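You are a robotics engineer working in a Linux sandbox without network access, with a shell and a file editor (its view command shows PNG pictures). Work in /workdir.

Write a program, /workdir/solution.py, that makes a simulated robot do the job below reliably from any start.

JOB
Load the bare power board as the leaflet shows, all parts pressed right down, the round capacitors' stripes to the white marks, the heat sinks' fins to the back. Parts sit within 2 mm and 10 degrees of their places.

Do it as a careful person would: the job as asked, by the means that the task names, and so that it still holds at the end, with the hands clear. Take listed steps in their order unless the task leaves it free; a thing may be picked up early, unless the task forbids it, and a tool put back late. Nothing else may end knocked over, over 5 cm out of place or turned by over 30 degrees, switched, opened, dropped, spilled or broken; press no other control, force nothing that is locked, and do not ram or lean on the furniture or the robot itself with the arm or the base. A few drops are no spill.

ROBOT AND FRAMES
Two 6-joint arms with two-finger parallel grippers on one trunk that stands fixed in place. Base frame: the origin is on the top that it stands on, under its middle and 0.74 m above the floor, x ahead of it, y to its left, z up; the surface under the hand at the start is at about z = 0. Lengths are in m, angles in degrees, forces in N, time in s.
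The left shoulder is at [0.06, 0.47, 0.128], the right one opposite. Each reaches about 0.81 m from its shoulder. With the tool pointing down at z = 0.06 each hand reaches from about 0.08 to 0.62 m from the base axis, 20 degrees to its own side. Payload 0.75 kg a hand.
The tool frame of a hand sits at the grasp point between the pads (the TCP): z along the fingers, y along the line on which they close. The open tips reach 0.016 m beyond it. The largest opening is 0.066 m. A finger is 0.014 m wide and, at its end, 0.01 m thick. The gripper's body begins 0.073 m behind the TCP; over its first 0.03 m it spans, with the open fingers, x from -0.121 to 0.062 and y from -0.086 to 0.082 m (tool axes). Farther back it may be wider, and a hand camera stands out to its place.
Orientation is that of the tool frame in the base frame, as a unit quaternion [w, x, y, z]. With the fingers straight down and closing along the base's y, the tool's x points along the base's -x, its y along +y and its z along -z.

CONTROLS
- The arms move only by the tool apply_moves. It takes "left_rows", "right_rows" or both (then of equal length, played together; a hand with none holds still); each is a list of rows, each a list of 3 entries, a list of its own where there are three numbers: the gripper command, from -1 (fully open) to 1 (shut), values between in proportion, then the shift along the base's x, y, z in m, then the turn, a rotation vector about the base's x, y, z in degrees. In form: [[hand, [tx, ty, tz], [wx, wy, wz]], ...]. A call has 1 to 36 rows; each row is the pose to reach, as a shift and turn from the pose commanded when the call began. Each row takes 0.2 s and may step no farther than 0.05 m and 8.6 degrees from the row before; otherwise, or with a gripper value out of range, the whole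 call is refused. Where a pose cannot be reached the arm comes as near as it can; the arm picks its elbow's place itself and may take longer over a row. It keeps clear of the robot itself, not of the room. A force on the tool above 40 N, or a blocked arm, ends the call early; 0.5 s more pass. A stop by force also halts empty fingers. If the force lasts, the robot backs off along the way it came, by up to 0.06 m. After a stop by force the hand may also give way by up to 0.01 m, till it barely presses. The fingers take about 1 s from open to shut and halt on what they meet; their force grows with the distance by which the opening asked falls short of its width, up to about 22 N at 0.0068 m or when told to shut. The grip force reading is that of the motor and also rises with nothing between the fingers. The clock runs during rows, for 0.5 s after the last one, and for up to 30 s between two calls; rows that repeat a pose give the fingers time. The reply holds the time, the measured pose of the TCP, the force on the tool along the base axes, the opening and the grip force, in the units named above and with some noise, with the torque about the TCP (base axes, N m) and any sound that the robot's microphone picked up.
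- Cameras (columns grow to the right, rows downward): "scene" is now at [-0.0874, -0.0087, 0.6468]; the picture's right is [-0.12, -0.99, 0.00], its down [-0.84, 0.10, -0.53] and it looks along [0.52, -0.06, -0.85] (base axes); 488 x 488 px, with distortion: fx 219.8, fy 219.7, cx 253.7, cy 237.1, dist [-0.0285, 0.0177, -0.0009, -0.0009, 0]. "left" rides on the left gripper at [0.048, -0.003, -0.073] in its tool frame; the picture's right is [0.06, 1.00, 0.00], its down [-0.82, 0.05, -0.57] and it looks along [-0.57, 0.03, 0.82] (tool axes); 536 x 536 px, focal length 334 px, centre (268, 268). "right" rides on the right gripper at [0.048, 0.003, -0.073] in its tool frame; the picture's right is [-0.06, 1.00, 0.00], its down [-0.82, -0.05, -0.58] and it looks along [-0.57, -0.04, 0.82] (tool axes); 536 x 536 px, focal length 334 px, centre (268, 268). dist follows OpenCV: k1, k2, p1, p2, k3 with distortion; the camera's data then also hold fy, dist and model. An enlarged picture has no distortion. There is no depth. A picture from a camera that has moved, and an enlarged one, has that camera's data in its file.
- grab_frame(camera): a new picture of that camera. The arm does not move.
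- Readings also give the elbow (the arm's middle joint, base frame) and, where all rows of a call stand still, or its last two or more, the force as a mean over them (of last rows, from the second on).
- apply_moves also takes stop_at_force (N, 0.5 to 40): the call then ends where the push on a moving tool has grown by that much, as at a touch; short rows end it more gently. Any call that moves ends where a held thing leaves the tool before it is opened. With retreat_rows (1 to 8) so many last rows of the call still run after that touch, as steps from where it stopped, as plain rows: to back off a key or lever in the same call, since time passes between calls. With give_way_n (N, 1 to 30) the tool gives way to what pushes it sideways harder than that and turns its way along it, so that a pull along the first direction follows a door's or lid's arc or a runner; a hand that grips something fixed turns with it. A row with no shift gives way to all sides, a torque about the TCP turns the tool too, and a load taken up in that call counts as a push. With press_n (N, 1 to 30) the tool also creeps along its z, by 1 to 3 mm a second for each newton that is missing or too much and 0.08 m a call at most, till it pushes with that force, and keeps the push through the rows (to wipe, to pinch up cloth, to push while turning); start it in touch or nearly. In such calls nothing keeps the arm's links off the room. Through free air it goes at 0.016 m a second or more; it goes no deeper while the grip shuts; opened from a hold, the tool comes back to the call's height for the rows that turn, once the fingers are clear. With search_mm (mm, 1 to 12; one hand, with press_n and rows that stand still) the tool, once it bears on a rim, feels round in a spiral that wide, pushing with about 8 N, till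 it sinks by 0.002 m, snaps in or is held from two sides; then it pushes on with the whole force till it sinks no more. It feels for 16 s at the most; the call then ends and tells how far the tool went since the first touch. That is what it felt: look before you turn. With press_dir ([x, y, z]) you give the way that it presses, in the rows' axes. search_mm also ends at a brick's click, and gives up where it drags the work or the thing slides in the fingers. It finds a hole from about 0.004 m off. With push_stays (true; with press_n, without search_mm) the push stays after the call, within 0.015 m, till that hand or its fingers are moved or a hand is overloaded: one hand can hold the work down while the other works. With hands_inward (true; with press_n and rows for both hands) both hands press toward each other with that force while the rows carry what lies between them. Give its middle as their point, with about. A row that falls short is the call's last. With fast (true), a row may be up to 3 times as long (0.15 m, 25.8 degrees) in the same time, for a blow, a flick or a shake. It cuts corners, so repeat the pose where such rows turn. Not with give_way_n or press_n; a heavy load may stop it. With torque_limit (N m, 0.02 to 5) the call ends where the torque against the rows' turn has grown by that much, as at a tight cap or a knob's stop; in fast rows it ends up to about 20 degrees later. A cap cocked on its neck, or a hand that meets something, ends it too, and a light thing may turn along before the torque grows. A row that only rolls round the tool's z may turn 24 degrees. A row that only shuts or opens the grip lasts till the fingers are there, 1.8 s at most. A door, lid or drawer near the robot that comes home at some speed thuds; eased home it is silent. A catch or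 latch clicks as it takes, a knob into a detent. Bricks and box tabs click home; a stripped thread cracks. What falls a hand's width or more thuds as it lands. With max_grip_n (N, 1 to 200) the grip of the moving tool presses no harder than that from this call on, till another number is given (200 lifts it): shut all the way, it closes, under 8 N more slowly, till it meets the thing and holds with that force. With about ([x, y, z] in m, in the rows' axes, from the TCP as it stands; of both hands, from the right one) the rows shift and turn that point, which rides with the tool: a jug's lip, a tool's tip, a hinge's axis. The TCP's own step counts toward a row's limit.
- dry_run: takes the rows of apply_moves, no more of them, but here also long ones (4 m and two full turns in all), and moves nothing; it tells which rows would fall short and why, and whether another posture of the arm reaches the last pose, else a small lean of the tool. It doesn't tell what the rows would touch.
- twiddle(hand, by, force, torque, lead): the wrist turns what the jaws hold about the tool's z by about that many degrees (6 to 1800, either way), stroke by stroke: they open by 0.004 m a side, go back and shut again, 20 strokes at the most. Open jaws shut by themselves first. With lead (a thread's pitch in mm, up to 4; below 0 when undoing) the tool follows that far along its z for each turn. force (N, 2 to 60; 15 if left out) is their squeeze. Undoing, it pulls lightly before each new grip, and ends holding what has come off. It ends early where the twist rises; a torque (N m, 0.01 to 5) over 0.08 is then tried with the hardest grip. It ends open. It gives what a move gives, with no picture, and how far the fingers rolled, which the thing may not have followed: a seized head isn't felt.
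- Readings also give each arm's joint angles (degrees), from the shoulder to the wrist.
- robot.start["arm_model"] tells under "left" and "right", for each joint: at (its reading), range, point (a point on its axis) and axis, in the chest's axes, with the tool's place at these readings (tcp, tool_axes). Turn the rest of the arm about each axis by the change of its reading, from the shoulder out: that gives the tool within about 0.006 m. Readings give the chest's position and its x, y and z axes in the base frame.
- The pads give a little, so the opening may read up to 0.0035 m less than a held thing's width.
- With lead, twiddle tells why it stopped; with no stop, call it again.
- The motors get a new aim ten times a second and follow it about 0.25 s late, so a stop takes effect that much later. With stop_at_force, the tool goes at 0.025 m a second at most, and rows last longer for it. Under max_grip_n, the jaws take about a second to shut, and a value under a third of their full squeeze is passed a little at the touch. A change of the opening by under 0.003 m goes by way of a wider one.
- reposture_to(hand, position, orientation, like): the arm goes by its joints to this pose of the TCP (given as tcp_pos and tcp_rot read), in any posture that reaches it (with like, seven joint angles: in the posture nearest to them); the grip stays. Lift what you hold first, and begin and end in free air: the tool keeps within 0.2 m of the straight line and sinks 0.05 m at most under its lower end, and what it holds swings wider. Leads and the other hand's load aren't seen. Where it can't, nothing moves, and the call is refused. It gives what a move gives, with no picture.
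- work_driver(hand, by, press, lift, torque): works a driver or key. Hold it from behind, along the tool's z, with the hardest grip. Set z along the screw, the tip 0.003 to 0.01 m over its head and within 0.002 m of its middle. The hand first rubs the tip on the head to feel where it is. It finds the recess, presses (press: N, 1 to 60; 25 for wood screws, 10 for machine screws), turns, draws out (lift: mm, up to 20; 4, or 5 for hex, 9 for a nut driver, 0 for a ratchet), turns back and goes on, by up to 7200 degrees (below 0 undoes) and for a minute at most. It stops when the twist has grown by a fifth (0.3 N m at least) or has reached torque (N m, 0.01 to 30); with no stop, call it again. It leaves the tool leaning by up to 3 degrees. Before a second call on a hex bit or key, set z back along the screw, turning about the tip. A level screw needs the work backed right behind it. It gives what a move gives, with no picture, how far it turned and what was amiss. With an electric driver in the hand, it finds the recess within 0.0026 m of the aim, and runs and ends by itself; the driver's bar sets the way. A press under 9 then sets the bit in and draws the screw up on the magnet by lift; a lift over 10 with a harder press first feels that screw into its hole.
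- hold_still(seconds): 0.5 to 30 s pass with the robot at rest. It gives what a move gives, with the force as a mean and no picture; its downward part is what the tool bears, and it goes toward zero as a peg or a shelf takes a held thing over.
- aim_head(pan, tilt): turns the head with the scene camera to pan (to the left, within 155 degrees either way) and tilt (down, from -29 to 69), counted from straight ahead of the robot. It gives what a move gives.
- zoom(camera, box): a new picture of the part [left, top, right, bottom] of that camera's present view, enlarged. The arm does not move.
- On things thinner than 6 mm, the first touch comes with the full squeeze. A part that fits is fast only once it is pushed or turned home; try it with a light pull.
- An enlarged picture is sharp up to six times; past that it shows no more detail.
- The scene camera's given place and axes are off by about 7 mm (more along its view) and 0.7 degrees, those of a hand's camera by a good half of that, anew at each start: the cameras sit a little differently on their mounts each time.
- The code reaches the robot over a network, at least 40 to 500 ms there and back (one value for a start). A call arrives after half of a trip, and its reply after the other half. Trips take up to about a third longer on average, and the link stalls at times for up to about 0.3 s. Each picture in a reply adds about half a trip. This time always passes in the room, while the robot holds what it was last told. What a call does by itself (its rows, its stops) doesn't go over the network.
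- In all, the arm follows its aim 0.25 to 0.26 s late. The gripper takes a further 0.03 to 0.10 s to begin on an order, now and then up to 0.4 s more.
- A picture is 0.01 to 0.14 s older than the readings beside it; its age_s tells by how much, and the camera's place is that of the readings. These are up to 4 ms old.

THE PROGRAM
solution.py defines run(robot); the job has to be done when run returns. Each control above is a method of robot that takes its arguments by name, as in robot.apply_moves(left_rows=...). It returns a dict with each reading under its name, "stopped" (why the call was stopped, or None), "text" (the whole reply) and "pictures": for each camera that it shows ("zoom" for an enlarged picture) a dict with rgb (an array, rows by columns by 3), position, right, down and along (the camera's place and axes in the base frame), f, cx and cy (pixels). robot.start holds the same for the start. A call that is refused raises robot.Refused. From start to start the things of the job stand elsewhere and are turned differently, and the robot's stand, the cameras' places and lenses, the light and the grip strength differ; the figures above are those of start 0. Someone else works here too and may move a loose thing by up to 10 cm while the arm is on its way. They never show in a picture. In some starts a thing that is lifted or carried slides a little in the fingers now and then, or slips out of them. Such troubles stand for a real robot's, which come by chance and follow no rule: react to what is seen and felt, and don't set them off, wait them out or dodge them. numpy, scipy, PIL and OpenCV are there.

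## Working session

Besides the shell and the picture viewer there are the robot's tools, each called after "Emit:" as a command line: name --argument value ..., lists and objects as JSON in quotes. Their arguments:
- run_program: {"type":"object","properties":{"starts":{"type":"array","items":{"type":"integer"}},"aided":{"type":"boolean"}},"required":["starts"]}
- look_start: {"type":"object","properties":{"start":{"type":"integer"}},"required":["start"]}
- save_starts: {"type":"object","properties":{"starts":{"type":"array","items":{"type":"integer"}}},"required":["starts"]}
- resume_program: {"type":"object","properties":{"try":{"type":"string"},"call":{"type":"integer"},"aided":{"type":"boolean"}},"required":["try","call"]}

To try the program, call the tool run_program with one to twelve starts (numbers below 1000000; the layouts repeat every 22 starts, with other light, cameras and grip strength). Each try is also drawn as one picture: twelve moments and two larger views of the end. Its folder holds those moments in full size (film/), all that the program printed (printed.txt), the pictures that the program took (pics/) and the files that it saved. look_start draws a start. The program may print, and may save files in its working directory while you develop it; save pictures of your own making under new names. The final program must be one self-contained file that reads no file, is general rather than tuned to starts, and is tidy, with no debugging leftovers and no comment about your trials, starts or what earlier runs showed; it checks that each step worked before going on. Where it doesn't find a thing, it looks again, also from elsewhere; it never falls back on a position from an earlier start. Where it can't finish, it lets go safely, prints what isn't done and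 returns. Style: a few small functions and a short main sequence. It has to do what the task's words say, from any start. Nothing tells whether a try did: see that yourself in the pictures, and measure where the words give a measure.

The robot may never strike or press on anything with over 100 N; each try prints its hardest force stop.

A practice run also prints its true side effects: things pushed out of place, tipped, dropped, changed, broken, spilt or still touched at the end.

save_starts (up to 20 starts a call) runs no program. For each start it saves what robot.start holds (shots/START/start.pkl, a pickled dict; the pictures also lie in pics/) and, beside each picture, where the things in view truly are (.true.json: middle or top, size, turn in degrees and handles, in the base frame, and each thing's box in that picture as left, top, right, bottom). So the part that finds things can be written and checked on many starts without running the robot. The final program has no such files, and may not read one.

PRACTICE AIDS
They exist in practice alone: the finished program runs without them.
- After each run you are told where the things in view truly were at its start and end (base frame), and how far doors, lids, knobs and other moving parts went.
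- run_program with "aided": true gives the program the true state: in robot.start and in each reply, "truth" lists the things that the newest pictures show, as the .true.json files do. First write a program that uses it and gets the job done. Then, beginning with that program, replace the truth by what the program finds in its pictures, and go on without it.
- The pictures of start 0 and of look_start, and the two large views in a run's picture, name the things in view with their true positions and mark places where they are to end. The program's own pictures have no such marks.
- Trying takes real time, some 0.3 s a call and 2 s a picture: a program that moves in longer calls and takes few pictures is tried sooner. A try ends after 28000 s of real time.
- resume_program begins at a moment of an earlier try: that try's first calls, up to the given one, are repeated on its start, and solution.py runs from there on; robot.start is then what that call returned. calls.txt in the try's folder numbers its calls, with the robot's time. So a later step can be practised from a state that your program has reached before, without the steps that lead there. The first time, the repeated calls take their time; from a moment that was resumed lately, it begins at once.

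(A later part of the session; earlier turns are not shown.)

```bash
cd /workdir; cat src/60_skills.py src/42_bench.py src/45_survey.py
```

```text
# ---------------------------------------------------------------- handling a part

def close_view(rig, bench, arm, part, unlike=None):
    """An enlarged picture of a part from a free line of sight, well apart from another one if given."""
    solids = bench.solids(part)
    corners = apply(part.pose, part.shape.hull.corners)
    corners = corners[corners[:, 2] > part.middle[2]]
    sights = [s for s in downward_sights(48) if unlike is None or s @ unlike < np.cos(38 * DEG)]
    hidden = np.array([blocked(corners, part.middle - 150 * s, solids, 2).mean() for s in sights])
    try:
        visit(rig, arm, part.middle, (130, 175), np.array(sights)[hidden <= np.median(hidden)], bench.no_go)
    except DeadEnd:
        visit(rig, arm, part.middle, (150, 200, 260), sights, bench.no_go)
    view = rig.look(arm, part.middle, 2 * part.shape.radius + 36)
    view.screens += [p.solid for p in bench.seated] + [s.at(bench.board) for s in RAILS]
    return view


def examine(rig, bench, part):
    """Measures a loose part's pose from two sides; if it is not there, it is struck from the record."""
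    arm, shape = nearest_arm(rig, part.middle), part.shape
    views = [close_view(rig, bench, arm, part)]
    fit = locate(shape, views, part.middle, 14, [part.pose])
    note("first", part, fit, views)
    if convincing(fit):
        part.pose = fit.pose
        line = unit(part.middle - views[0].eye)
        views.append(close_view(rig, bench, arm, part, line))
        fit = locate(shape, views, part.middle, 8, [shift(along * line) @ part.pose for along in (-6, -3, 0, 3, 6)])
        note("examine", part, fit, views)
    found = Part(part.name, fit.pose)
    if not convincing(fit) or hovering(found, bench.holder) < -6 or bench.taken(found.middle) and part.name != "fuse cover":
        bench.forget(part)
        return False
    part.pose, part.score = fit.pose, fit.score
    if part.name == "fuse":
        part.pose = part.pose @ levelling(part)
    bench.loose = [other for other in bench.loose if clearance(other.middle, [part.solid]) > 1] + [part]
    return True


def seen_again(rig, arm, part, depth_error=1.5):
    """The fit of a part that is already known well, as this arm's camera sees it now."""
    view = rig.look(arm, part.middle, 2 * part.shape.radius + 20)
    turns, axes = [turn(angle * DEG * Z, part.middle) for angle in (0, -6, 6)], facing(unit(part.middle - view.eye))
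    fit = follow_up(part.shape, part.pose, view, turns, axes.T[:2], trust(1.5, (1.5, 1.5, depth_error), axes))
    note("again", part, fit, [view])
    return fit


def inspect(rig, arm, all_ways=False):
    """Measures how the load lies between the fingers; with all_ways, also which way round it is."""
    load, shape = arm.load, arm.load.shape
    view = rig.look(arm, arm.carried.middle, 2 * shape.radius + 18).moved(inv(arm.tool()))
    turns = [turn(angle * DEG * Y, PAD) for angle in (0, -7, 7, -14, 14, -22, 22, -32, 32)]
    fit = follow_up(shape, load.pose, view, turns, np.array([X, Z]), trust((4, 10, 4), (3, 0.7, 3)))
    note("inspect", load, fit, [view])
    if all_ways or not convincing(fit):
        fit = unless_beaten(fit, best_fit(shape, [fit.pose @ turn(np.pi * Z, shape.middle)], [view]))
        fit = unless_beaten(fit, best_way_round(shape, fit, [view]) if convincing(fit)
                            else locate(shape, [view], load.middle, 10))
        note("other way", load, fit, [view])
    if fit.share < 0.6 and not convincing(fit):
        raise DeadEnd(f"the {load.name} is not seen between the fingers")
    load.pose = by_stripe(shape, fit, [view]).pose


def reach(rig, arm, part, hold, slack):
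    """Slides the fingers round a part, which part() gives as it lies just then."""
    def goal():
        return part().pose @ hold.poses[0]

    depth = TIP[2] - apply(inv(hold.poses[0]), part().shape.corners)[:, 2].min()
    arm.opening = min(hold.spans[0] + 2 * slack, WIDEST)
    rig.settle(arm, goal() @ shift(-(depth + 4) * Z), 1.5, 3)
    rig.settle(arm, goal(), 1.2, 3)
    note("reached", arm.miss(goal()) @ goal()[:3, :3], arm.force)
    if norm(arm.miss(goal())) > 3:
        raise Trouble(f"the fingers did not get round the {part().name}")


def pinch(rig, arm, part, hold):
    """Shuts the fingers on a part and takes it as the load, squared up between them."""
    rig.grip(arm, 0)
    slip = inv(arm.tool()) @ part.pose @ hold.poses[0]
    note("pinch", part.name, arm.width, hold.widths[0], slip)
    if not max(hold.widths[0] - 5, 1.2) < arm.width < hold.spans[0] + 2:
        raise Trouble(f"the fingers missed the {part.name}")
    slip = shift((apply(slip, PAD) - PAD) * (1, 0, 1)) @ turn(rotvec(slip) * Y, PAD)
    arm.load = Part(part.name, slip @ inv(hold.poses[0]))


def let_go(rig, arm, slack, push=np.zeros(3)):
    opening = present_hold(arm).spans[0] + 2 * slack
    arm.load = None
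    rig.grip(arm, opening, push)
    rig.step(arm, arm.tool() @ shift(-STANDOFF * Z))


def pick(rig, bench, part, arm, hold):
    slack = picking_costs(bench, arm, hold, part)[1][0]
    arm.opening = WIDEST
    bring(rig, arm, arm.solve(part.pose @ hold.poses[0] @ shift(-STANDOFF * Z)), bench.no_go)
    fit = seen_again(rig, arm, part, 0.12)
    if not convincing(fit):
        raise Trouble(f"the {part.name} has moved")
    part.pose = fit.pose
    try:
        reach(rig, arm, lambda: Part(part.name, shift(-0.8 * (part.name == "fuse") * Z) @ part.pose), hold, slack)
    except Trouble:
        bench.snags += [solid.at(arm.tool()) for solid in fingers(arm.gap, BEYOND_FINGER)]
        raise
    pinch(rig, arm, part, hold)
    bench.loose.remove(part)
    bench.snags = []
    rig.step(arm, shift(STANDOFF * Z) @ arm.tool())
    inspect(rig, arm, all_ways=True)


def hand_over(rig, bench, giver, hold, meeting):
    taker, planned = rig.other(giver), giver.load.pose
    taker.opening = min(hold.spans[0] + 24, WIDEST)
    travel(rig, dict(zip((giver, taker), meeting)), bench.no_go)
    rig.grip(giver, 0)
    inspect(rig, giver)
    slid = apply(giver.load.pose, giver.load.shape.corners) - apply(planned, giver.load.shape.corners)
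    if norm(slid, axis=1).max() > 3 and not len(passable(hold, present_hold(giver), 1)):
        raise Trouble(f"the {giver.load.name} has slid in the fingers")
    fit = seen_again(rig, taker, giver.carried)
    if not convincing(fit):
        raise Trouble(f"the {giver.load.name} is not seen from the other hand")
    offered = Part(giver.load.name, inv(giver.tool()) @ fit.pose)
    reach(rig, taker, lambda: Part(offered.name, giver.tool() @ offered.pose), hold, HANDOVER_SLACK)
    pinch(rig, taker, Part(offered.name, giver.tool() @ offered.pose), hold)
    let_go(rig, giver, 3)
    inspect(rig, taker, all_ways=True)


def free_spots(bench, radius):
    """Level places on the foams and on the mat before the board, each with the room round it."""
    strip = apply(bench.mat, [(-133, y, MAT_TOP) for y in range(-140, 141, 20)])
    spots = np.concatenate([grid(foam.corners.mean(0), 30, 3, FOAM_TOP).reshape(-1, 3) for foam in bench.foams]
                           + [strip] * int(radius < 22))
    room = clearance(spots + 5 * Z, [part.solid for part in bench.loose] + bench.holder + bench.rests + KEEP_OUT, 70)
    return [(spot, free) for spot, free in zip(spots, room) if free > min(radius + 10, room.max() - 1)]


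def set_down(rig, bench, arm, for_both=False):
    """Lays the load on a free spot in the hand's handiest attitude, if asked where both hands reach it."""
    load, options = arm.load, []
    for (spot, free), heading in product(free_spots(bench, load.shape.radius), np.arange(8) * np.pi / 4):
        T = pose(spin(2, heading) @ DOWNWARD) @ load.pose
        T = shift(spot - apply(T, load.shape.middle)) @ laid_flat(load.shape, T)
        lowest = np.r_[apply(T, load.shape.corners), apply(T @ inv(load.pose), hand_points(arm.gap))][:, 2].min()
        T = shift((spot[2] + 1 - lowest) * Z) @ T @ inv(load.pose)
        own, others = (strain(a.solve(np.array([T, shift(STANDOFF * Z) @ T]))).max() for a in (arm, rig.other(arm)))
        options.append((own + for_both * min(others, 20) + effort(arm, arm.solve(T)) / 5 - free / 10 - spot[2] / 4, T))
    T = min(options, key=lambda option: option[0])[1]
    bring(rig, arm, arm.solve(shift(STANDOFF * Z) @ T), bench.no_go)
    rig.step(arm, T)
    bench.loose.append(arm.carried)
    let_go(rig, arm, 5)
# ---------------------------------------------------------------- where everything is

PLAIN = 30.0
MAT_TOP, FOAM_TOP = 7.0, 15.0
MAT = box((-160, 160), (-450, 450), (-9, MAT_TOP))
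FOAMS = [box((-125, 125), (y - 120, y + 120), (0, FOAM_TOP)) for y in (-300, 300)]
FOAM_COLOUR = np.array([1.34, 1, 1.02])
FUSE_RESTS = [box((-140, -126), (y - 3, y + 3), (0, 14)) for y in (27.5, 50.5)]
LEAFLET = Solid(np.array([(x, y, z) for y in (-212, 212) for x, z in ((176, 0), (312, 268), (330, 0))], float))
LOW_THINGS = box((60, 900), (-900, 900), (0, 50))


class Part:
    """A part with its pose (in the room, or in the tool's frame while it is held) and the evidence for it."""

    def __init__(self, name, T, score=99.0):
        self.name, self.shape, self.pose, self.score = name, SHAPES[name], T, score

    @property
    def middle(self):
        return apply(self.pose, self.shape.middle)

    @property
    def solid(self):
        return self.shape.hull.at(self.pose)


def hovering(part, solids):
    """How far a part seems to float over the solids; pins that stick in the foam do not count."""
    gaps = clearance(apply(part.pose, part.shape.corners), solids)
    stuck = part.pose[2, 2] > 0.99 and gaps.min() < -2.5
    return gaps[part.shape.corners[:, 2] >= (0 if stuck else -PIN)].min()


class Bench:
    """The board, the furniture round it, the loose parts that are known and the slots that are filled."""

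    def __init__(self, board):
        self.board, self.loose, self.filled = board, [], []
        self.mistakes, self.astray, self.snags = [], {}, []
        self.furnish(board[:2, 3], 16)

    def furnish(self, middle, leaflet_shift):
        self.mat = shift((*middle, 0))
        self.foams = [foam.at(self.mat) for foam in FOAMS]
        self.rests = [rest.at(self.mat) for rest in FUSE_RESTS]
        self.leaflet = LEAFLET.at(self.mat @ shift(leaflet_shift * Y))

    def forget(self, part):
        """Strikes a part from the record; one that had been seen plainly is to be sought near there."""
        self.loose = [other for other in self.loose if other is not part]
        self.mistakes.append(part.middle)
        if part.score > PLAIN:
            self.astray[part.name] = part.middle

    def seat(self, slot):
        return self.board @ shift(slot[1:])

    @property
    def holder(self):
        return [s.at(self.board) for s in HOLDER]

    @property
    def furniture(self):
        return FIXTURES + self.foams + [MAT.at(self.mat), self.leaflet] + self.holder

    @property
    def seated(self):
        return [Part(slot.name, self.seat(slot)) for slot in self.filled]

    def taken(self, point):
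        """Whether a point lies inside a seated part."""
        return clearance(point, [part.solid for part in self.seated]) < 0

    def solids(self, *without):
        parts = [part for part in self.loose if part not in without] + self.seated
        return self.furniture + [s.at(self.board) for s in CLIPS] + [part.solid for part in parts]

    @property
    def no_go(self):
        """What the arms keep clear of on their ways, unknown low things included."""
        return self.solids() + KEEP_OUT + [LOW_THINGS]
# ---------------------------------------------------------------- finding the loose parts

GROUND = 12.0
MAP_STEP, MAP_HALF = 1.5, 180


def standing_out(flat):
    """How much each pixel differs from what runs on for longer than any part in some direction."""
    log = (np.log(cv2.medianBlur(flat, 3) + np.float32(25)) * 100 - 320).clip(0, 255).astype(np.uint8)
    opened, closed = np.zeros_like(log), np.full_like(log, 255)
    for angle in np.arange(16) * np.pi / 16:
        end = np.round(25 * spin(2, angle)[:2, 0]).astype(int)
        line = cv2.line(np.zeros((51, 51), np.uint8), tuple(25 - end), tuple(25 + end), 1)
        opened = np.maximum(opened, cv2.morphologyEx(log, cv2.MORPH_OPEN, line))
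        closed = np.minimum(closed, cv2.morphologyEx(log, cv2.MORPH_CLOSE, line))
    return np.maximum(log - opened.astype(np.float32), closed - log.astype(np.float32)).max(-1) / 100


def grid(centre, step, half, height):
    ticks = np.arange(-half, half + 1) * step
    return np.stack([*np.meshgrid(ticks + centre[0], ticks + centre[1]), np.full((len(ticks),) * 2, height)], -1)


def spots_in(view, centre, hues):
    """Places about a centre where something small stands out and has the given hues, the clearest first."""
    def flat(image):
        return view.flattened(image, shift((*centre[:2], GROUND)), MAP_STEP, MAP_HALF)

    marks = soft((standing_out(flat(view.rgb)) - 0.2) / 0.08)
    for hue in hues:
        marks *= 2.5 * flat(likeness(view.hsv, hue))
    marks = cv2.GaussianBlur(marks, (0, 0), 4)
    peaks = (marks == cv2.dilate(marks, np.ones((13, 13)))) & (marks > 0.2)
    return grid(centre, MAP_STEP, MAP_HALF, GROUND)[peaks][np.argsort(-marks[peaks])]


def nearest_arm(rig, point):
    return min(rig.arms, key=lambda arm: norm(point - arm.shoulder[:3, 3]))


def measure_furniture(rig, bench):
    """Balances the cameras' colours on the pink foams; finds the mat by these and the leaflet by its bottom row."""
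    centre, match = bench.board[:3, 3], 0
    for side in (-1, 1):
        target = centre + side * 300 * Y
        arm = nearest_arm(rig, target)
        visit(rig, arm, target, (330, 290), downward_sights(25), bench.no_go)
        view, points = rig.look(arm), grid(target, 1, 220, FOAM_TOP)
        pixels, shown = view.project(points), np.array([view.shows(row) for row in points])
        core = (slice(150, -150),) * 2
        colour = np.median(sample(view.rgb, pixels[core])[shown[core]], 0)
        gains = (FOAM_COLOUR * colour[1] / colour).clip(0.7, 1.4)
        arm.gains = arm.gains * gains
        note("gains", arm.name, 10 * gains)
        pink = likeness(sample(view.tinted(gains).hsv, pixels), "foam") - 0.4
        match = match + cv2.blur(pink * shown, (250, 240))[130:-130, 130:-130]
    middle = centre[:2] + cv2.minMaxLoc(match)[3] - 90
    arm = nearest_arm(rig, centre - 60 * Y)
    sights = [s for s in downward_sights(50) if s[0] > 0.4]
    visit(rig, arm, np.r_[middle + (190, -40), 40], (300, 260), sights, bench.no_go)
    view = rig.look(arm)
    points = np.array([(178 + 0.45 * up, y, 0.89 * up) for y in range(-240, 140) for up in range(25, 70, 5)]) + (*middle, 0)
    saturation = sample(view.hsv, view.project(points))[:, 1]
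    shown = view.shows(points)
    profile = ((saturation - saturation[shown].mean()) * shown).reshape(380, -1).sum(1)
    pictures = np.repeat((-1.5, 0, 1, 0, -1.5, 0, 1), (31, 7, 94, 7, 54, 9, 95))
    bench.furnish(middle, np.correlate(profile, pictures).argmax() - 35)
    note("furniture", middle, np.correlate(profile, pictures).argmax() - 35)


def hues_of(name):
    return set(SHAPES[name].colours) & set(HUES)


def identify(view, spot, names):
    """The likeliest of the named parts at a spot; the grey ones are tried if no coloured one is plain."""
    def fit_of(name):
        return spot_fit(SHAPES[name], [view], spot - sight * (np.median(SHAPES[name].half) - 6), 14, 8)

    sight = unit(spot - view.eye)
    hsv = view.flattened(view.hsv, pose(facing(sight), spot), 1, 22)
    fits = {name: fit_of(name) for name in names for hue in hues_of(name) if 15 < likeness(hsv, hue).sum() < 1300}
    if not any(fit.score > PLAIN and fit.share > 0.6 for fit in fits.values()):
        fits |= {name: fit_of(name) for name in names if not hues_of(name)}
    if not fits:
        return None
    name = max(fits, key=lambda name: fits[name].score)
    fit = best_way_round(SHAPES[name], fits[name], [view])
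    note("spot", Part(name, fit.pose), fit, [view])
    return Part(name, fit.pose, fit.score) if fit.score > 5 and fit.share > 0.42 else None


def in_full_view(bench, view, points, margin):
    """Whether a view shows the points with their surroundings, and from near enough."""
    around = [view.shows(points + margin * move) for move in (0 * Z, X, -X, Y, -Y)]
    hidden = blocked(points + 10 * Z, view.eye, [bench.leaflet, *FIXTURES[1:]])
    return np.all(around, 0) & ~hidden & (norm(points - view.eye, axis=1) < 430)


class Search:
    """A look over the bench for parts of some names: on and about the mat, or farther and on the board too."""

    def __init__(self, rig, bench, names, wide, hues=frozenset()):
        self.rig, self.bench, self.names, self.wide, self.hues = rig, bench, names, wide, hues
        self.tried = []

    def possible(self, points):
        """Whether parts could lie at these points."""
        bench, margin = self.bench, 190 if self.wide else 85
        free = clearance(points + 20 * Z, [*FIXTURES, bench.leaflet] + ([] if self.wide else bench.holder)) > 4
        return free & (abs(points - bench.mat[:3, 3])[:, :2] < MAT.corners.max(0)[:2] + margin).all(1)

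    def new_spots(self, view, centre):
        """Spots that have not been looked into and that nothing known accounts for."""
        bench = self.bench
        for spot in spots_in(view, centre, self.hues):
            raised = view.on_level(view.project(spot), BOARD_TOP + 7)
            on_board = (abs(apply(inv(bench.board), raised)[:2]) < (125, 90)).all()
            known = [s.at(bench.board) for s in CLIPS] if on_board else bench.holder
            known += [part.solid for part in bench.seated]
            known += [part.solid for part in bench.loose if part.score > PLAIN and self.hues <= hues_of(part.name)]
            spot = raised if on_board else spot
            if (self.wide or not on_board) and all(norm(spot - other) > 14 for other in self.tried) \
                    and self.possible(spot[None])[0] and in_full_view(bench, view, spot[None], 25)[0] \
                    and not blocked(spot[None] - 2 * Z, view.eye, known, -2.5)[0]:
                self.tried.append(spot)
                yield spot

    def look_into(self, arm, spot):
        """Records the part at a spot, slid along the line of sight until it rests on something; gives it if new."""
        bench, view = self.bench, self.rig.look(arm, spot, 90)
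        part = identify(view, spot, self.names)
        if not part or bench.taken(part.middle) or sum(norm(part.middle - place) < 15 for place in bench.mistakes) > 1:
            return None
        for _ in range(3):
            gap = np.clip(hovering(part, bench.furniture), -6, 6)
            part.pose = shift(unit(part.middle - view.eye) * gap) @ part.pose
        same = [other for other in bench.loose if other.name == part.name and norm(part.middle - other.middle) < 14]
        bench.loose = [other for other in bench.loose if other not in same] + [max([part, *same], key=score_of)]
        return None if same else part

    def parts(self, near):
        """New parts, sought outward from a place: a plain one at once, doubtful ones when their view is done."""
        rig, bench = self.rig, self.bench
        unseen = grid(bench.mat[:2, 3], 35, 19, GROUND).reshape(-1, 3)
        unseen = unseen[self.possible(unseen) & (unseen[:, 0] > 20)]
        unseen[clearance(unseen, bench.holder) < 3, 2] = BOARD_TOP + 12
        while len(unseen):
            unseen = unseen[np.argsort(norm(unseen - near, axis=1))]
            centre = unseen[norm(unseen - unseen[0], axis=1) < 130].mean(0)
            arm, found = nearest_arm(rig, centre), []
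            try:
                visit(rig, arm, centre, (310, 250), downward_sights(35), bench.no_go)
            except DeadEnd:
                unseen = unseen[norm(unseen - unseen[0], axis=1) > 60]
                continue
            view = rig.look(arm)
            note("overview", centre, len(unseen))
            for spot in self.new_spots(view, centre):
                found += filter(None, [self.look_into(arm, spot)])
                if len(self.names) == 1 and found and found[-1].score > PLAIN:
                    break
            else:
                unseen = unseen[~in_full_view(bench, view, unseen, 38) & (norm(unseen - unseen[0], axis=1) > 40)]
            yield from sorted(found, key=score_of, reverse=True)
```

```bash
cd /workdir; cat src/50_plan.py; cat dev/harness.py
```

```text
# ---------------------------------------------------------------- choosing how to hold a part

HANDOVER_COST, HANDOVER_SLACK, STANDOFF = 3.0, 4.0, 55.0


class Holds:
    """Tool poses in a part's frame, with the width held, the opening that clears the part, and a cost."""

    def __init__(self, poses, widths, spans, costs):
        self.poses, self.widths, self.spans, self.costs = poses, widths, spans, costs

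    def __getitem__(self, which):
        return Holds(*[column[which] for column in vars(self).values()])

    def __len__(self):
        return len(self.costs)

    def __or__(self, other):
        return Holds(*map(np.concatenate, zip(vars(self).values(), vars(other).values())))

    def dearer(self, costs):
        """The same holds with costs added, the cheapest first and the impossible ones left out."""
        costs = self.costs + costs
        return Holds(self.poses, self.widths, self.spans, costs)[np.argsort(costs)[:np.sum(costs < NEVER)]]


def thickness_map(shape, frame):
    """Cells of the frame's x-z plane that the part covers, and its least and greatest y at each."""
    ticks = np.arange(-int(shape.radius), shape.radius)
    cells = np.array(list(product(ticks, [0], ticks)))
    low, high = np.full(len(cells), 99.0), np.full(len(cells), -99.0)
    for colour in {piece.colour for piece in shape.pieces if not piece.mark} - {"pin"}:
        planes = Solid(np.concatenate([p.corners for p in shape.pieces if p.colour == colour])).planes @ frame
        limits = -(cells @ planes[:, :3].T + planes[:, 3]) / (planes[:, 1] + 1e-9)
        a, b = limits[:, planes[:, 1] < -1e-9].max(1), limits[:, planes[:, 1] > -1e-9].min(1)
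        low, high = np.where(a < b, np.minimum(low, a), low), np.where(a < b, np.maximum(high, b), high)
    return cells[low < high], low[low < high], high[low < high]


@lru_cache(maxsize=2)
def all_holds(shape):
    """Every pinch in which the finger tips lie well on two opposite sides of a part."""
    axis, found = round_axis(shape), []
    leans, depths = (48, np.arange(4, 10, 0.75)) if axis == 0 else (24, np.array([4, 5.5, 7.5, 10, 13, 16, 20]))
    for closing in spin(2, np.arange(4) * np.pi / 2) if axis is None else spin(axis, np.arange(12) * np.pi / 6):
        frame = pose(closing, shape.middle)
        cells, low, high = thickness_map(shape, frame)
        for R in spin(1, np.arange(leans) * 2 * np.pi / leans):
            x, _, z = (cells @ R).T
            tips = np.array(list(product(np.arange(-16, 17, 4), z.min() + depths)))
            side, depth = x - tips[:, :1], tips[:, 1:] - z
            under = (depth > -1) & (abs(side) < 8)
            top = np.where(under, high, -99).max(1, keepdims=True)
            bottom = np.where(under, low, 99).min(1, keepdims=True)
            patches = (high > top - 0.7) * (low < bottom + 0.7) * np.exp(-(side / 6.5) ** 6) * (depth / 2).clip(0, 1)
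            for (a, b), y1, y0, area, moment in zip(tips, top[:, 0], bottom[:, 0], patches.sum(1), patches @ cells):
                if area > 26:
                    y = (y0 + y1) / 2
                    found.append((frame @ pose(R) @ shift((a, y, b) - TIP), y1 - y0,
                                  2 * max(high.max() - y, y - low.min()), 4 * np.exp(-area / 70) + norm(moment) / area / 10))
    return Holds(*map(np.array, zip(*found))).dearer(0)


def rough_holds(part):
    """Pinches across a lying part's middle from all sides: not firm, but good enough to move it."""
    corners = apply(part.pose, part.shape.corners) - part.middle
    levels = max(corners[:, 2].min() + 1.5, -8) + np.array([0, 3, 6])
    heading, lean, level = np.array(list(product(np.arange(24) * 15 * DEG, np.arange(-3, 4) * 15 * DEG,
                                                 levels[levels < corners[:, 2].max() - 2.4]))).T
    R = spin(2, heading) @ spin(1, np.pi + lean)
    low, high = (corners @ R[:, :, 1].T).min(0), (corners @ R[:, :, 1].T).max(0)
    depth = -(level + 7 * abs(np.sin(lean))) / np.cos(lean)
    poses = pose(R, part.middle) @ shift(np.outer((low + high) / 2, Y) + np.outer(depth, Z) - TIP)
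    askew = 1 - abs(R[:, :, 1] @ part.pose[:3, :3]).max(1)
    return Holds(inv(part.pose) @ poses, np.full(len(R), 2 * part.shape.half.min()), high - low,
                 6 + 12 * askew + (level - levels[0]) / 1.5)


def shuffled(holds, failures):
    """The holds with their costs varied, so that after a failure others are chosen."""
    rng = np.random.default_rng(failures)
    return holds.dearer(min(failures, 3) * 0.8 * (1 + np.sin(holds.poses[:, :3, 1:3].reshape(-1, 6) @ rng.normal(0, 2, 6))))


def hand_outline(holds, slack):
    """Points round each hold's hand in its tool frame, from shut to opened by a slack on each side."""
    shut = hand_points(0)
    side, outward = np.sign(hand_points(2) - shut), np.minimum(abs(shut[:, 1]) / 10, 1)
    spread = holds.widths[:, None] / 2 + outward * ((holds.spans - holds.widths)[:, None] / 2 + slack)
    return (shut + side * spread[..., None]).astype(np.float32)


def hand_distance(points, holds, slack):
    """The least distance of each set of points, given in the tool's frame, from that hold's hand."""
    folded = points.copy()
    beyond = abs(points[..., 1]) - holds.widths[:, None] / 2
    folded[..., 1] = beyond - beyond.clip(0, (holds.spans - holds.widths)[:, None] / 2 + slack)
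    return np.minimum(clearance(folded, fingers(0)[2:], 6), clearance(points, PALM, 24) / 4).min(1)


def tightness(room, least):
    return np.where(room > least, 3 * np.exp((least - np.maximum(room, least)) / 1.3), NEVER)


def placing_costs(arm, holds, T, solids, slack, retreat):
    """The cost of each hold on a part that stands at T, for reach, lean and room round the hand."""
    tools = T @ holds.poses
    lean = np.arccos(np.clip(-tools[:, 2, 2], -1, 1))
    costs = np.where(lean < 50 * DEG, (lean / (30 * DEG)) ** 2, NEVER)
    k = np.flatnonzero(costs < NEVER)
    q = [arm.solve(U) for U in (tools[k], shift(retreat * Z) @ tools[k], tools[k] @ shift(-retreat * Z))]
    costs[k] += np.max([strain(angles) for angles in q], 0)
    k = np.flatnonzero(costs < NEVER)
    points = apply(tools[k], hand_outline(holds[k], slack))
    room = clearance(points, solids + KEEP_OUT, 12)
    room[:, -len(PALM_POINTS):] = room[:, -len(PALM_POINTS):] / 2 - 2
    costs[k] += tightness(room.min(1, initial=12), 0)
    return costs


def seating_costs(bench, arm, holds, slot):
    """For each of the part's ways round and each hold, the cost of seating the part with it."""
    off_axis = norm(apply(holds.poses, PAD)[:, :2] - SHAPES[slot.name].middle[:2], axis=1)
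    lean = 1 - abs(holds.poses[:, 2, 2]) if slot.name != "fuse" else 0
    return np.array([placing_costs(arm, holds, bench.seat(slot) @ twin, bench.solids(), 2, 40)
                     for twin in twins(SHAPES[slot.name])]) + (off_axis / 5) ** 2 + 8 * lean


def picking_costs(bench, arm, holds, part):
    """For each hold the cost of picking the part up with it, and the slack that the fingers get."""
    T = shift(-np.clip(hovering(part, bench.solids(part)), -2.5, 2.5) * Z) @ part.pose
    near = bench.solids(part) + bench.snags
    wide = [solid.widened(3) for solid in near + bench.rests]
    options = [(wide, 5, 0.5), (wide, 3.5, 0.8), (wide, 2, 2), (near, 2, 8)]
    costs = np.array([placing_costs(arm, holds, T, solids, slack, STANDOFF) + extra for solids, slack, extra in options])
    return costs.min(0), np.array([slack for _, slack, _ in options])[costs.argmin(0)]


def passable(holds, partners, enough):
    """The holds that can pass a part to or from one of the partners, with the whole cost."""
    best = np.full(len(holds), NEVER)
    facing_each = holds.poses[:, :3, 2] @ partners.poses[:, :3, 2].T
    first, second = np.nonzero(facing_each < 0.55)
    costs = HANDOVER_COST + partners.costs[second] + 1.5 * (facing_each[first, second] + 0.1) ** 2
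    order = np.argsort(holds.costs[first] + costs)[:90000]
    for k in np.array_split(order, len(order) // 1500 + 1):
        k = k[costs[k] < best[first[k]] - 0.3]
        a, b = holds[first[k]], partners[second[k]]
        between = (inv(a.poses) @ b.poses).astype(np.float32)
        room = hand_distance(apply(between, hand_outline(b, HANDOVER_SLACK)), a, HANDOVER_SLACK)
        free = room > 1.3
        back = apply(inv(between[free]).astype(np.float32), hand_outline(a[free], HANDOVER_SLACK))
        room[free] = np.minimum(room[free], hand_distance(back, b[free], HANDOVER_SLACK))
        np.minimum.at(best, first[k], costs[k] + 2 * tightness(room, 1.3))
        if np.sum(best < NEVER) >= enough and len(k) and (holds.costs + best).min() < (a.costs + costs[k]).max() + 0.5:
            break
    return holds.dearer(best)


class Ways:
    """The holds from which each arm can get a part into its slot, at once or through the other hand."""

    def __init__(self, rig, bench, slot, failures=0):
        self.rig, self.bench, self.slot = rig, bench, slot
        self.holds = shuffled(all_holds(SHAPES[slot.name]), failures)
        self.seating = {arm: self.direct(arm, self.holds) for arm in rig.arms}

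    def direct(self, arm, holds):
        return holds.dearer(seating_costs(self.bench, arm, holds, self.slot).min(0))

    @lru_cache(maxsize=2)
    def between(self, arm):
        return passable(self.holds[:2500], self.seating[self.rig.other(arm)][:200], 200)

    def onward(self, arm, holds, limit=NEVER):
        """The holds with the cost of all that is still to come; ways dearer than a limit are not sought."""
        other, ways = self.rig.other(arm), self.direct(arm, holds)
        for count, seating in ((1, self.seating[other]), (2, self.seating[arm])):
            if len(seating) and len(holds):
                least = holds.costs[0] + seating.costs[0] + count * HANDOVER_COST + (count - 1) * self.holds.costs[0]
                if least + 1 < ways.costs.min(initial=limit):
                    ways = ways | passable(holds[:600], seating[:400] if count == 1 else self.between(other), 1)
        return ways.dearer(0)


def levelling(part):
    """For a round part, the turn about its axis after which some of its holds close level."""
    axis, up = round_axis(part.shape), part.pose[2, :3]
    if axis is None:
        return np.eye(4)
    return turn(np.arctan2(up[(axis + 2) % 3], up[(axis + 1) % 3]) * np.eye(3)[axis], part.shape.middle)


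def plan_pick(rig, bench, part, ways=None):
    """The best arm and hold for picking a part up, with a view to seating it if ways are given."""
    holds, best = (ways.holds if ways else all_holds(part.shape))[:], (NEVER, None, None)
    holds.poses = levelling(part) @ holds.poses
    holds = holds if ways else holds | rough_holds(part)
    for arm in sorted(rig.arms, key=lambda arm: norm(part.middle - arm.shoulder[:3, 3])):
        picks = holds.dearer(picking_costs(bench, arm, holds, part)[0])
        picks = ways.onward(arm, picks, best[0]) if ways else picks
        if len(picks) and picks.costs[0] < best[0]:
            best = picks.costs[0], arm, picks[:1]
    return best


def present_hold(arm):
    tool, body = inv(arm.load.pose), apply(arm.load.pose, arm.load.shape.corners)
    span = 2 * abs(body[:, 1]).max()
    return Holds(tool[None], np.array([min(arm.width + 2, span)]), np.array([span]), np.zeros(1))


def plan_meeting(rig, bench, giver, hold):
    """Joint angles at which the giver offers its load so that the other hand can take it with a hold."""
    taker, solids = rig.other(giver), bench.no_go
    turns = np.array([facing(z) @ spin(2, roll) for z in directions(260) if z[2] < 0.3 for roll in np.arange(18) * np.pi / 9])
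    places = np.array(list(product((260, 340), np.arange(-240, 241, 80), (125, 165, 215, 275))), float)
    over_foam = clearance(places * (1, 1, 0), bench.foams) < -14
    taking, found = giver.load.pose @ hold.poses[0], []
    for place, soft_landing in zip(places, over_foam):
        tools = pose(turns, place) @ shift(-TIP)
        a, b = giver.solve(tools), taker.solve(tools @ taking)
        costs = strain(a) + strain(b) + place[2] / 120 - 0.7 * soft_landing + effort(giver, a) / 15
        found += [(costs[k], tools[k]) for k in np.argsort(costs)[:12] if costs[k] < NEVER]
    for _, T in sorted(found, key=lambda pair: pair[0]):
        back = np.array([np.eye(4), shift(-STANDOFF * Z)])
        a, b = giver.solve(T @ back), taker.solve(T @ taking @ back)
        if min(leeway(a).min(), leeway(b).min()) > 0 and taker.room(b, solids, 16).min() > 15 \
                and giver.room(a, solids + taker.solids(b[0])[:2], 16).min() > 15:
            return a[0], b[1]
    return None


def plan_handover(rig, bench, giver, ways):
    """The other hand's hold and the arms' meeting, or None if the giver had better seat its load itself."""
    held, taker = present_hold(giver), rig.other(giver)
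    own = ways.direct(giver, held).costs.min(initial=NEVER)
    if own < HANDOVER_COST + 2:
        return None
    holds = passable(ways.seating[taker], held, 20)
    if holds.costs.min(initial=NEVER) > 2 * HANDOVER_COST + 3:
        holds = (holds | passable(ways.between(taker), held, 20)).dearer(0)
    for k in np.flatnonzero(holds.costs < own)[:8]:
        meeting = plan_meeting(rig, bench, giver, holds[[k]])
        if meeting:
            return holds[[k]], meeting
    if own >= NEVER:
        raise DeadEnd(f"the {giver.load.name} cannot be passed on")
    return None
# ---- dev harness
import resource, pickle, time as _time, os, traceback, re, sys
np.set_printoptions(precision=2, suppress=True, linewidth=170)
class Proxy:
    def __init__(s, robot): s._r=robot; s.n=0; s.t=robot.start.get("time",0); s.last=None; s.Refused=robot.Refused; s.start=robot.start
    def __getattr__(s, name):
        f=getattr(s._r,name)
        def g(**k):
            if os.path.exists('/workdir/STOP') or os.path.exists('STOP'): raise SystemExit('stopped by hand')
            r=f(**k); s.n+=1; s.t=r.get("time",s.t); s.last=r; return r
        return g
def arm_state(a):
    d=dict(a.__dict__); d['load']=None if a.load is None else (a.load.name,a.load.pose); return d
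def restore_rig(robot, states):
    rig=Rig.__new__(Rig); rig.robot=robot; rig.latched=0; rig.arms=[]
    for d in states:
        a=Arm.__new__(Arm); a.gains=np.ones(3); a.__dict__.update(d); rig.arms.append(a)
        if a.load: a.load=Part(*a.load)
        if 'tool_offset' not in d: a.tool_offset=shift(a.given_mount[:3,3]-CAMERA_PLACES[a.name]); a.set_errors(a.errors); a.load=a.load and Part(a.load.name,inv(a.tool_offset)@a.load.pose)
    return rig
def pk(v): return (v.rgb, v.focal, v.centre, v.camera, [(s.corners, s.planes) for s in v.screens])
ROBOT=[None]; COUNT=[0]
def overlay(view,items,text=''):
    im=view.rgb[...,::-1].copy()
    for shape,T in items:
        p,t,w=shown_edges(shape,T,view)
        for q,ww in zip(view.project(apply(T,p)),w):
            cv2.circle(im,(int(q[0]*16),int(q[1]*16)),16,(0,255,0) if ww>0.45 else (255,0,255),-1,cv2.LINE_AA,4)
    cv2.putText(im,text,(5,22),0,0.7,(0,0,255),2)
    return im
def fmt(x):
    if isinstance(x,np.ndarray) and x.shape==(4,4): return fmt(x[:3,3])+fmt(rotvec(x)/DEG)
    if isinstance(x,np.ndarray): return '('+' '.join('%.1f'%v for v in x.ravel())+')'
    return '%.2f'%x if isinstance(x,(float,np.floating)) else str(x)
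PICS=globals().get('PICS',()); RIG=[None]
def tell_truth(name,middle,seat=None):
    T=[t for t in (ROBOT[0].last or {}).get('truth',[]) if t['name'].replace('ceramic ','').startswith(name) and ('cover' in t['name'])==('cover' in name) and 'centre' in t] if ROBOT[0] else []
    if T:
        t=min(T,key=lambda t:norm(np.array(t['centre'])*1e3-middle)); c=np.array(t['centre'])*1e3
        print('     truth',fmt(c),'minus belief',fmt(c-middle),'' if seat is None else 'in seat '+fmt(apply(inv(seat),c)),'yaw',t.get('yaw'),'tilt',t.get('tilt'),flush=True)
def note(kind,*a):
    r=ROBOT[0]; head='%d %.0f %s'%(r.n,r.t,kind) if r else kind
    if kind=='heard':
        if a[0]: print(head,*a,flush=True)
    elif kind=='other way' and norm(rotvec(a[1].pose@inv(a[0].pose)))<.3: pass
    elif kind=='reply':
        r_=a[0]; t=[l for l in r_['text'].split('\n') if l and 'stops so far' not in l and not re.match(r'(left|right)[_ ](tcp|cont|wrist|grip|joint|elbow|mean)|chest|head pan|time:|heard',l)]
        if t or r_['stopped']: print(head,r_['stopped'],t,flush=True)
    elif len(a)==3 and isinstance(a[0],Arm):
        arm,slot,b=a; T=inv(b.seat(slot))@arm.carried.pose; T=min((T@w for w in twins(arm.load.shape)),key=lambda T:norm(rotvec(T)))
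        print(head,fmt(T),'off %.1f %.1f'%off_seat(b,slot,arm.carried.pose),'F',fmt(arm.force),'w %.1f'%arm.width,flush=True)
        if slot.name in PICS and r:
            v=Rig.look(RIG[0],arm,arm.carried.middle,70); COUNT[0]+=1; cv2.imwrite('dbg/%04d_%s.jpg'%(COUNT[0],kind),overlay(v,[(arm.load.shape,arm.carried.pose)],'%d %s'%(r.n,kind)))
        if r and (slot.name in PICS or kind=='seen'): tell_truth(slot.name,arm.carried.middle,b.seat(slot))
    elif kind=='checkpoint':
        rig,b=a; RIG[0]=rig; d=dict(board=b.board,mat=b.mat,lshift=b.leaflet.corners[:,1].mean()-b.mat[1,3],filled=[SLOTS.index(s) for s in b.filled],loose=[(p.name,p.pose,p.score) for p in b.loose],mistakes=b.mistakes,astray=b.astray,latched=rig.latched)
        os.makedirs('ck',exist_ok=True); pickle.dump((d,[arm_state(x) for x in rig.arms]),open('ck/%d.pkl'%r.n,'wb')); print(head,'==== filled',len(b.filled),'loose',len(b.loose),'cpu %.0f rss %d wall %s'%(_time.process_time(),resource.getrusage(0).ru_maxrss/1024,_time.strftime('%H:%M')),flush=True)
    elif len(a)==3 and isinstance(a[1],Fit):
        part,fit,views=a; d=fit.pose@inv(part.pose)
        print(head,part.name,'%.0f %.2f'%fit[:2],'at',fmt(apply(fit.pose,part.shape.middle)),'moved',fmt(apply(d,part.middle)-part.middle),fmt(rotvec(d)/DEG),flush=True)
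        if kind in('examine','seated','again'): tell_truth(part.name,apply(fit.pose,part.shape.middle))
        os.makedirs('dbg',exist_ok=True)
        for k,v in enumerate(views):
            COUNT[0]+=1; name='dbg/%04d_%s'%(COUNT[0],kind)
            cv2.imwrite(name+'.jpg',overlay(v,[(part.shape,fit.pose)],'%d %s %.0f %.2f'%(r.n if r else 0,kind,*fit[:2])))
            pickle.dump((getattr(part,'name',''),part.pose,fit.pose,(cv2.imencode('.jpg',v.rgb,[1,97])[1],)+pk(v)[1:]),open(name+'.pkl','wb'))
    else: print(head,*map(fmt,a),flush=True)
def start_from(robot,path):
    robot=ROBOT[0]=Proxy(robot); board,st=pickle.load(open(path,'rb')); rig=restore_rig(robot,st)
    for a in rig.arms: a.checks=np.full(6,4.)
    return rig,Bench(board)
def bench_from(d):
    b=Bench(d['board']); b.furnish(d['mat'][:2,3],d['lshift']); b.filled=[SLOTS[i] for i in d['filled']]; b.loose=[Part(*p) for p in d['loose']]; b.mistakes=d['mistakes']; b.astray=d.get('astray',{}); return b
def resume_from(robot,run,n):
    robot=ROBOT[0]=Proxy(robot); robot.n=n; d,st=pickle.load(open(glob.glob(f'/workdir/runs/{run}*/ck/{n}.pkl')[0],'rb'))
    rig,b=restore_rig(robot,st),bench_from(d); rig.latched=d.get('latched',sum(s.name in LATCHING for s in b.filled)); RIG[0]=rig
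    return rig,b
import glob
START=int(os.getcwd().split('start')[-1]) if 'start' in os.getcwd() else None
if 'run' in globals():
    _run=run
    def run(robot):
        sys.stdout=open('log.txt','w',buffering=1); ROBOT[0]=Proxy(robot)
        try: _run(ROBOT[0])
        except Exception: traceback.print_exc(file=sys.stdout); raise
```

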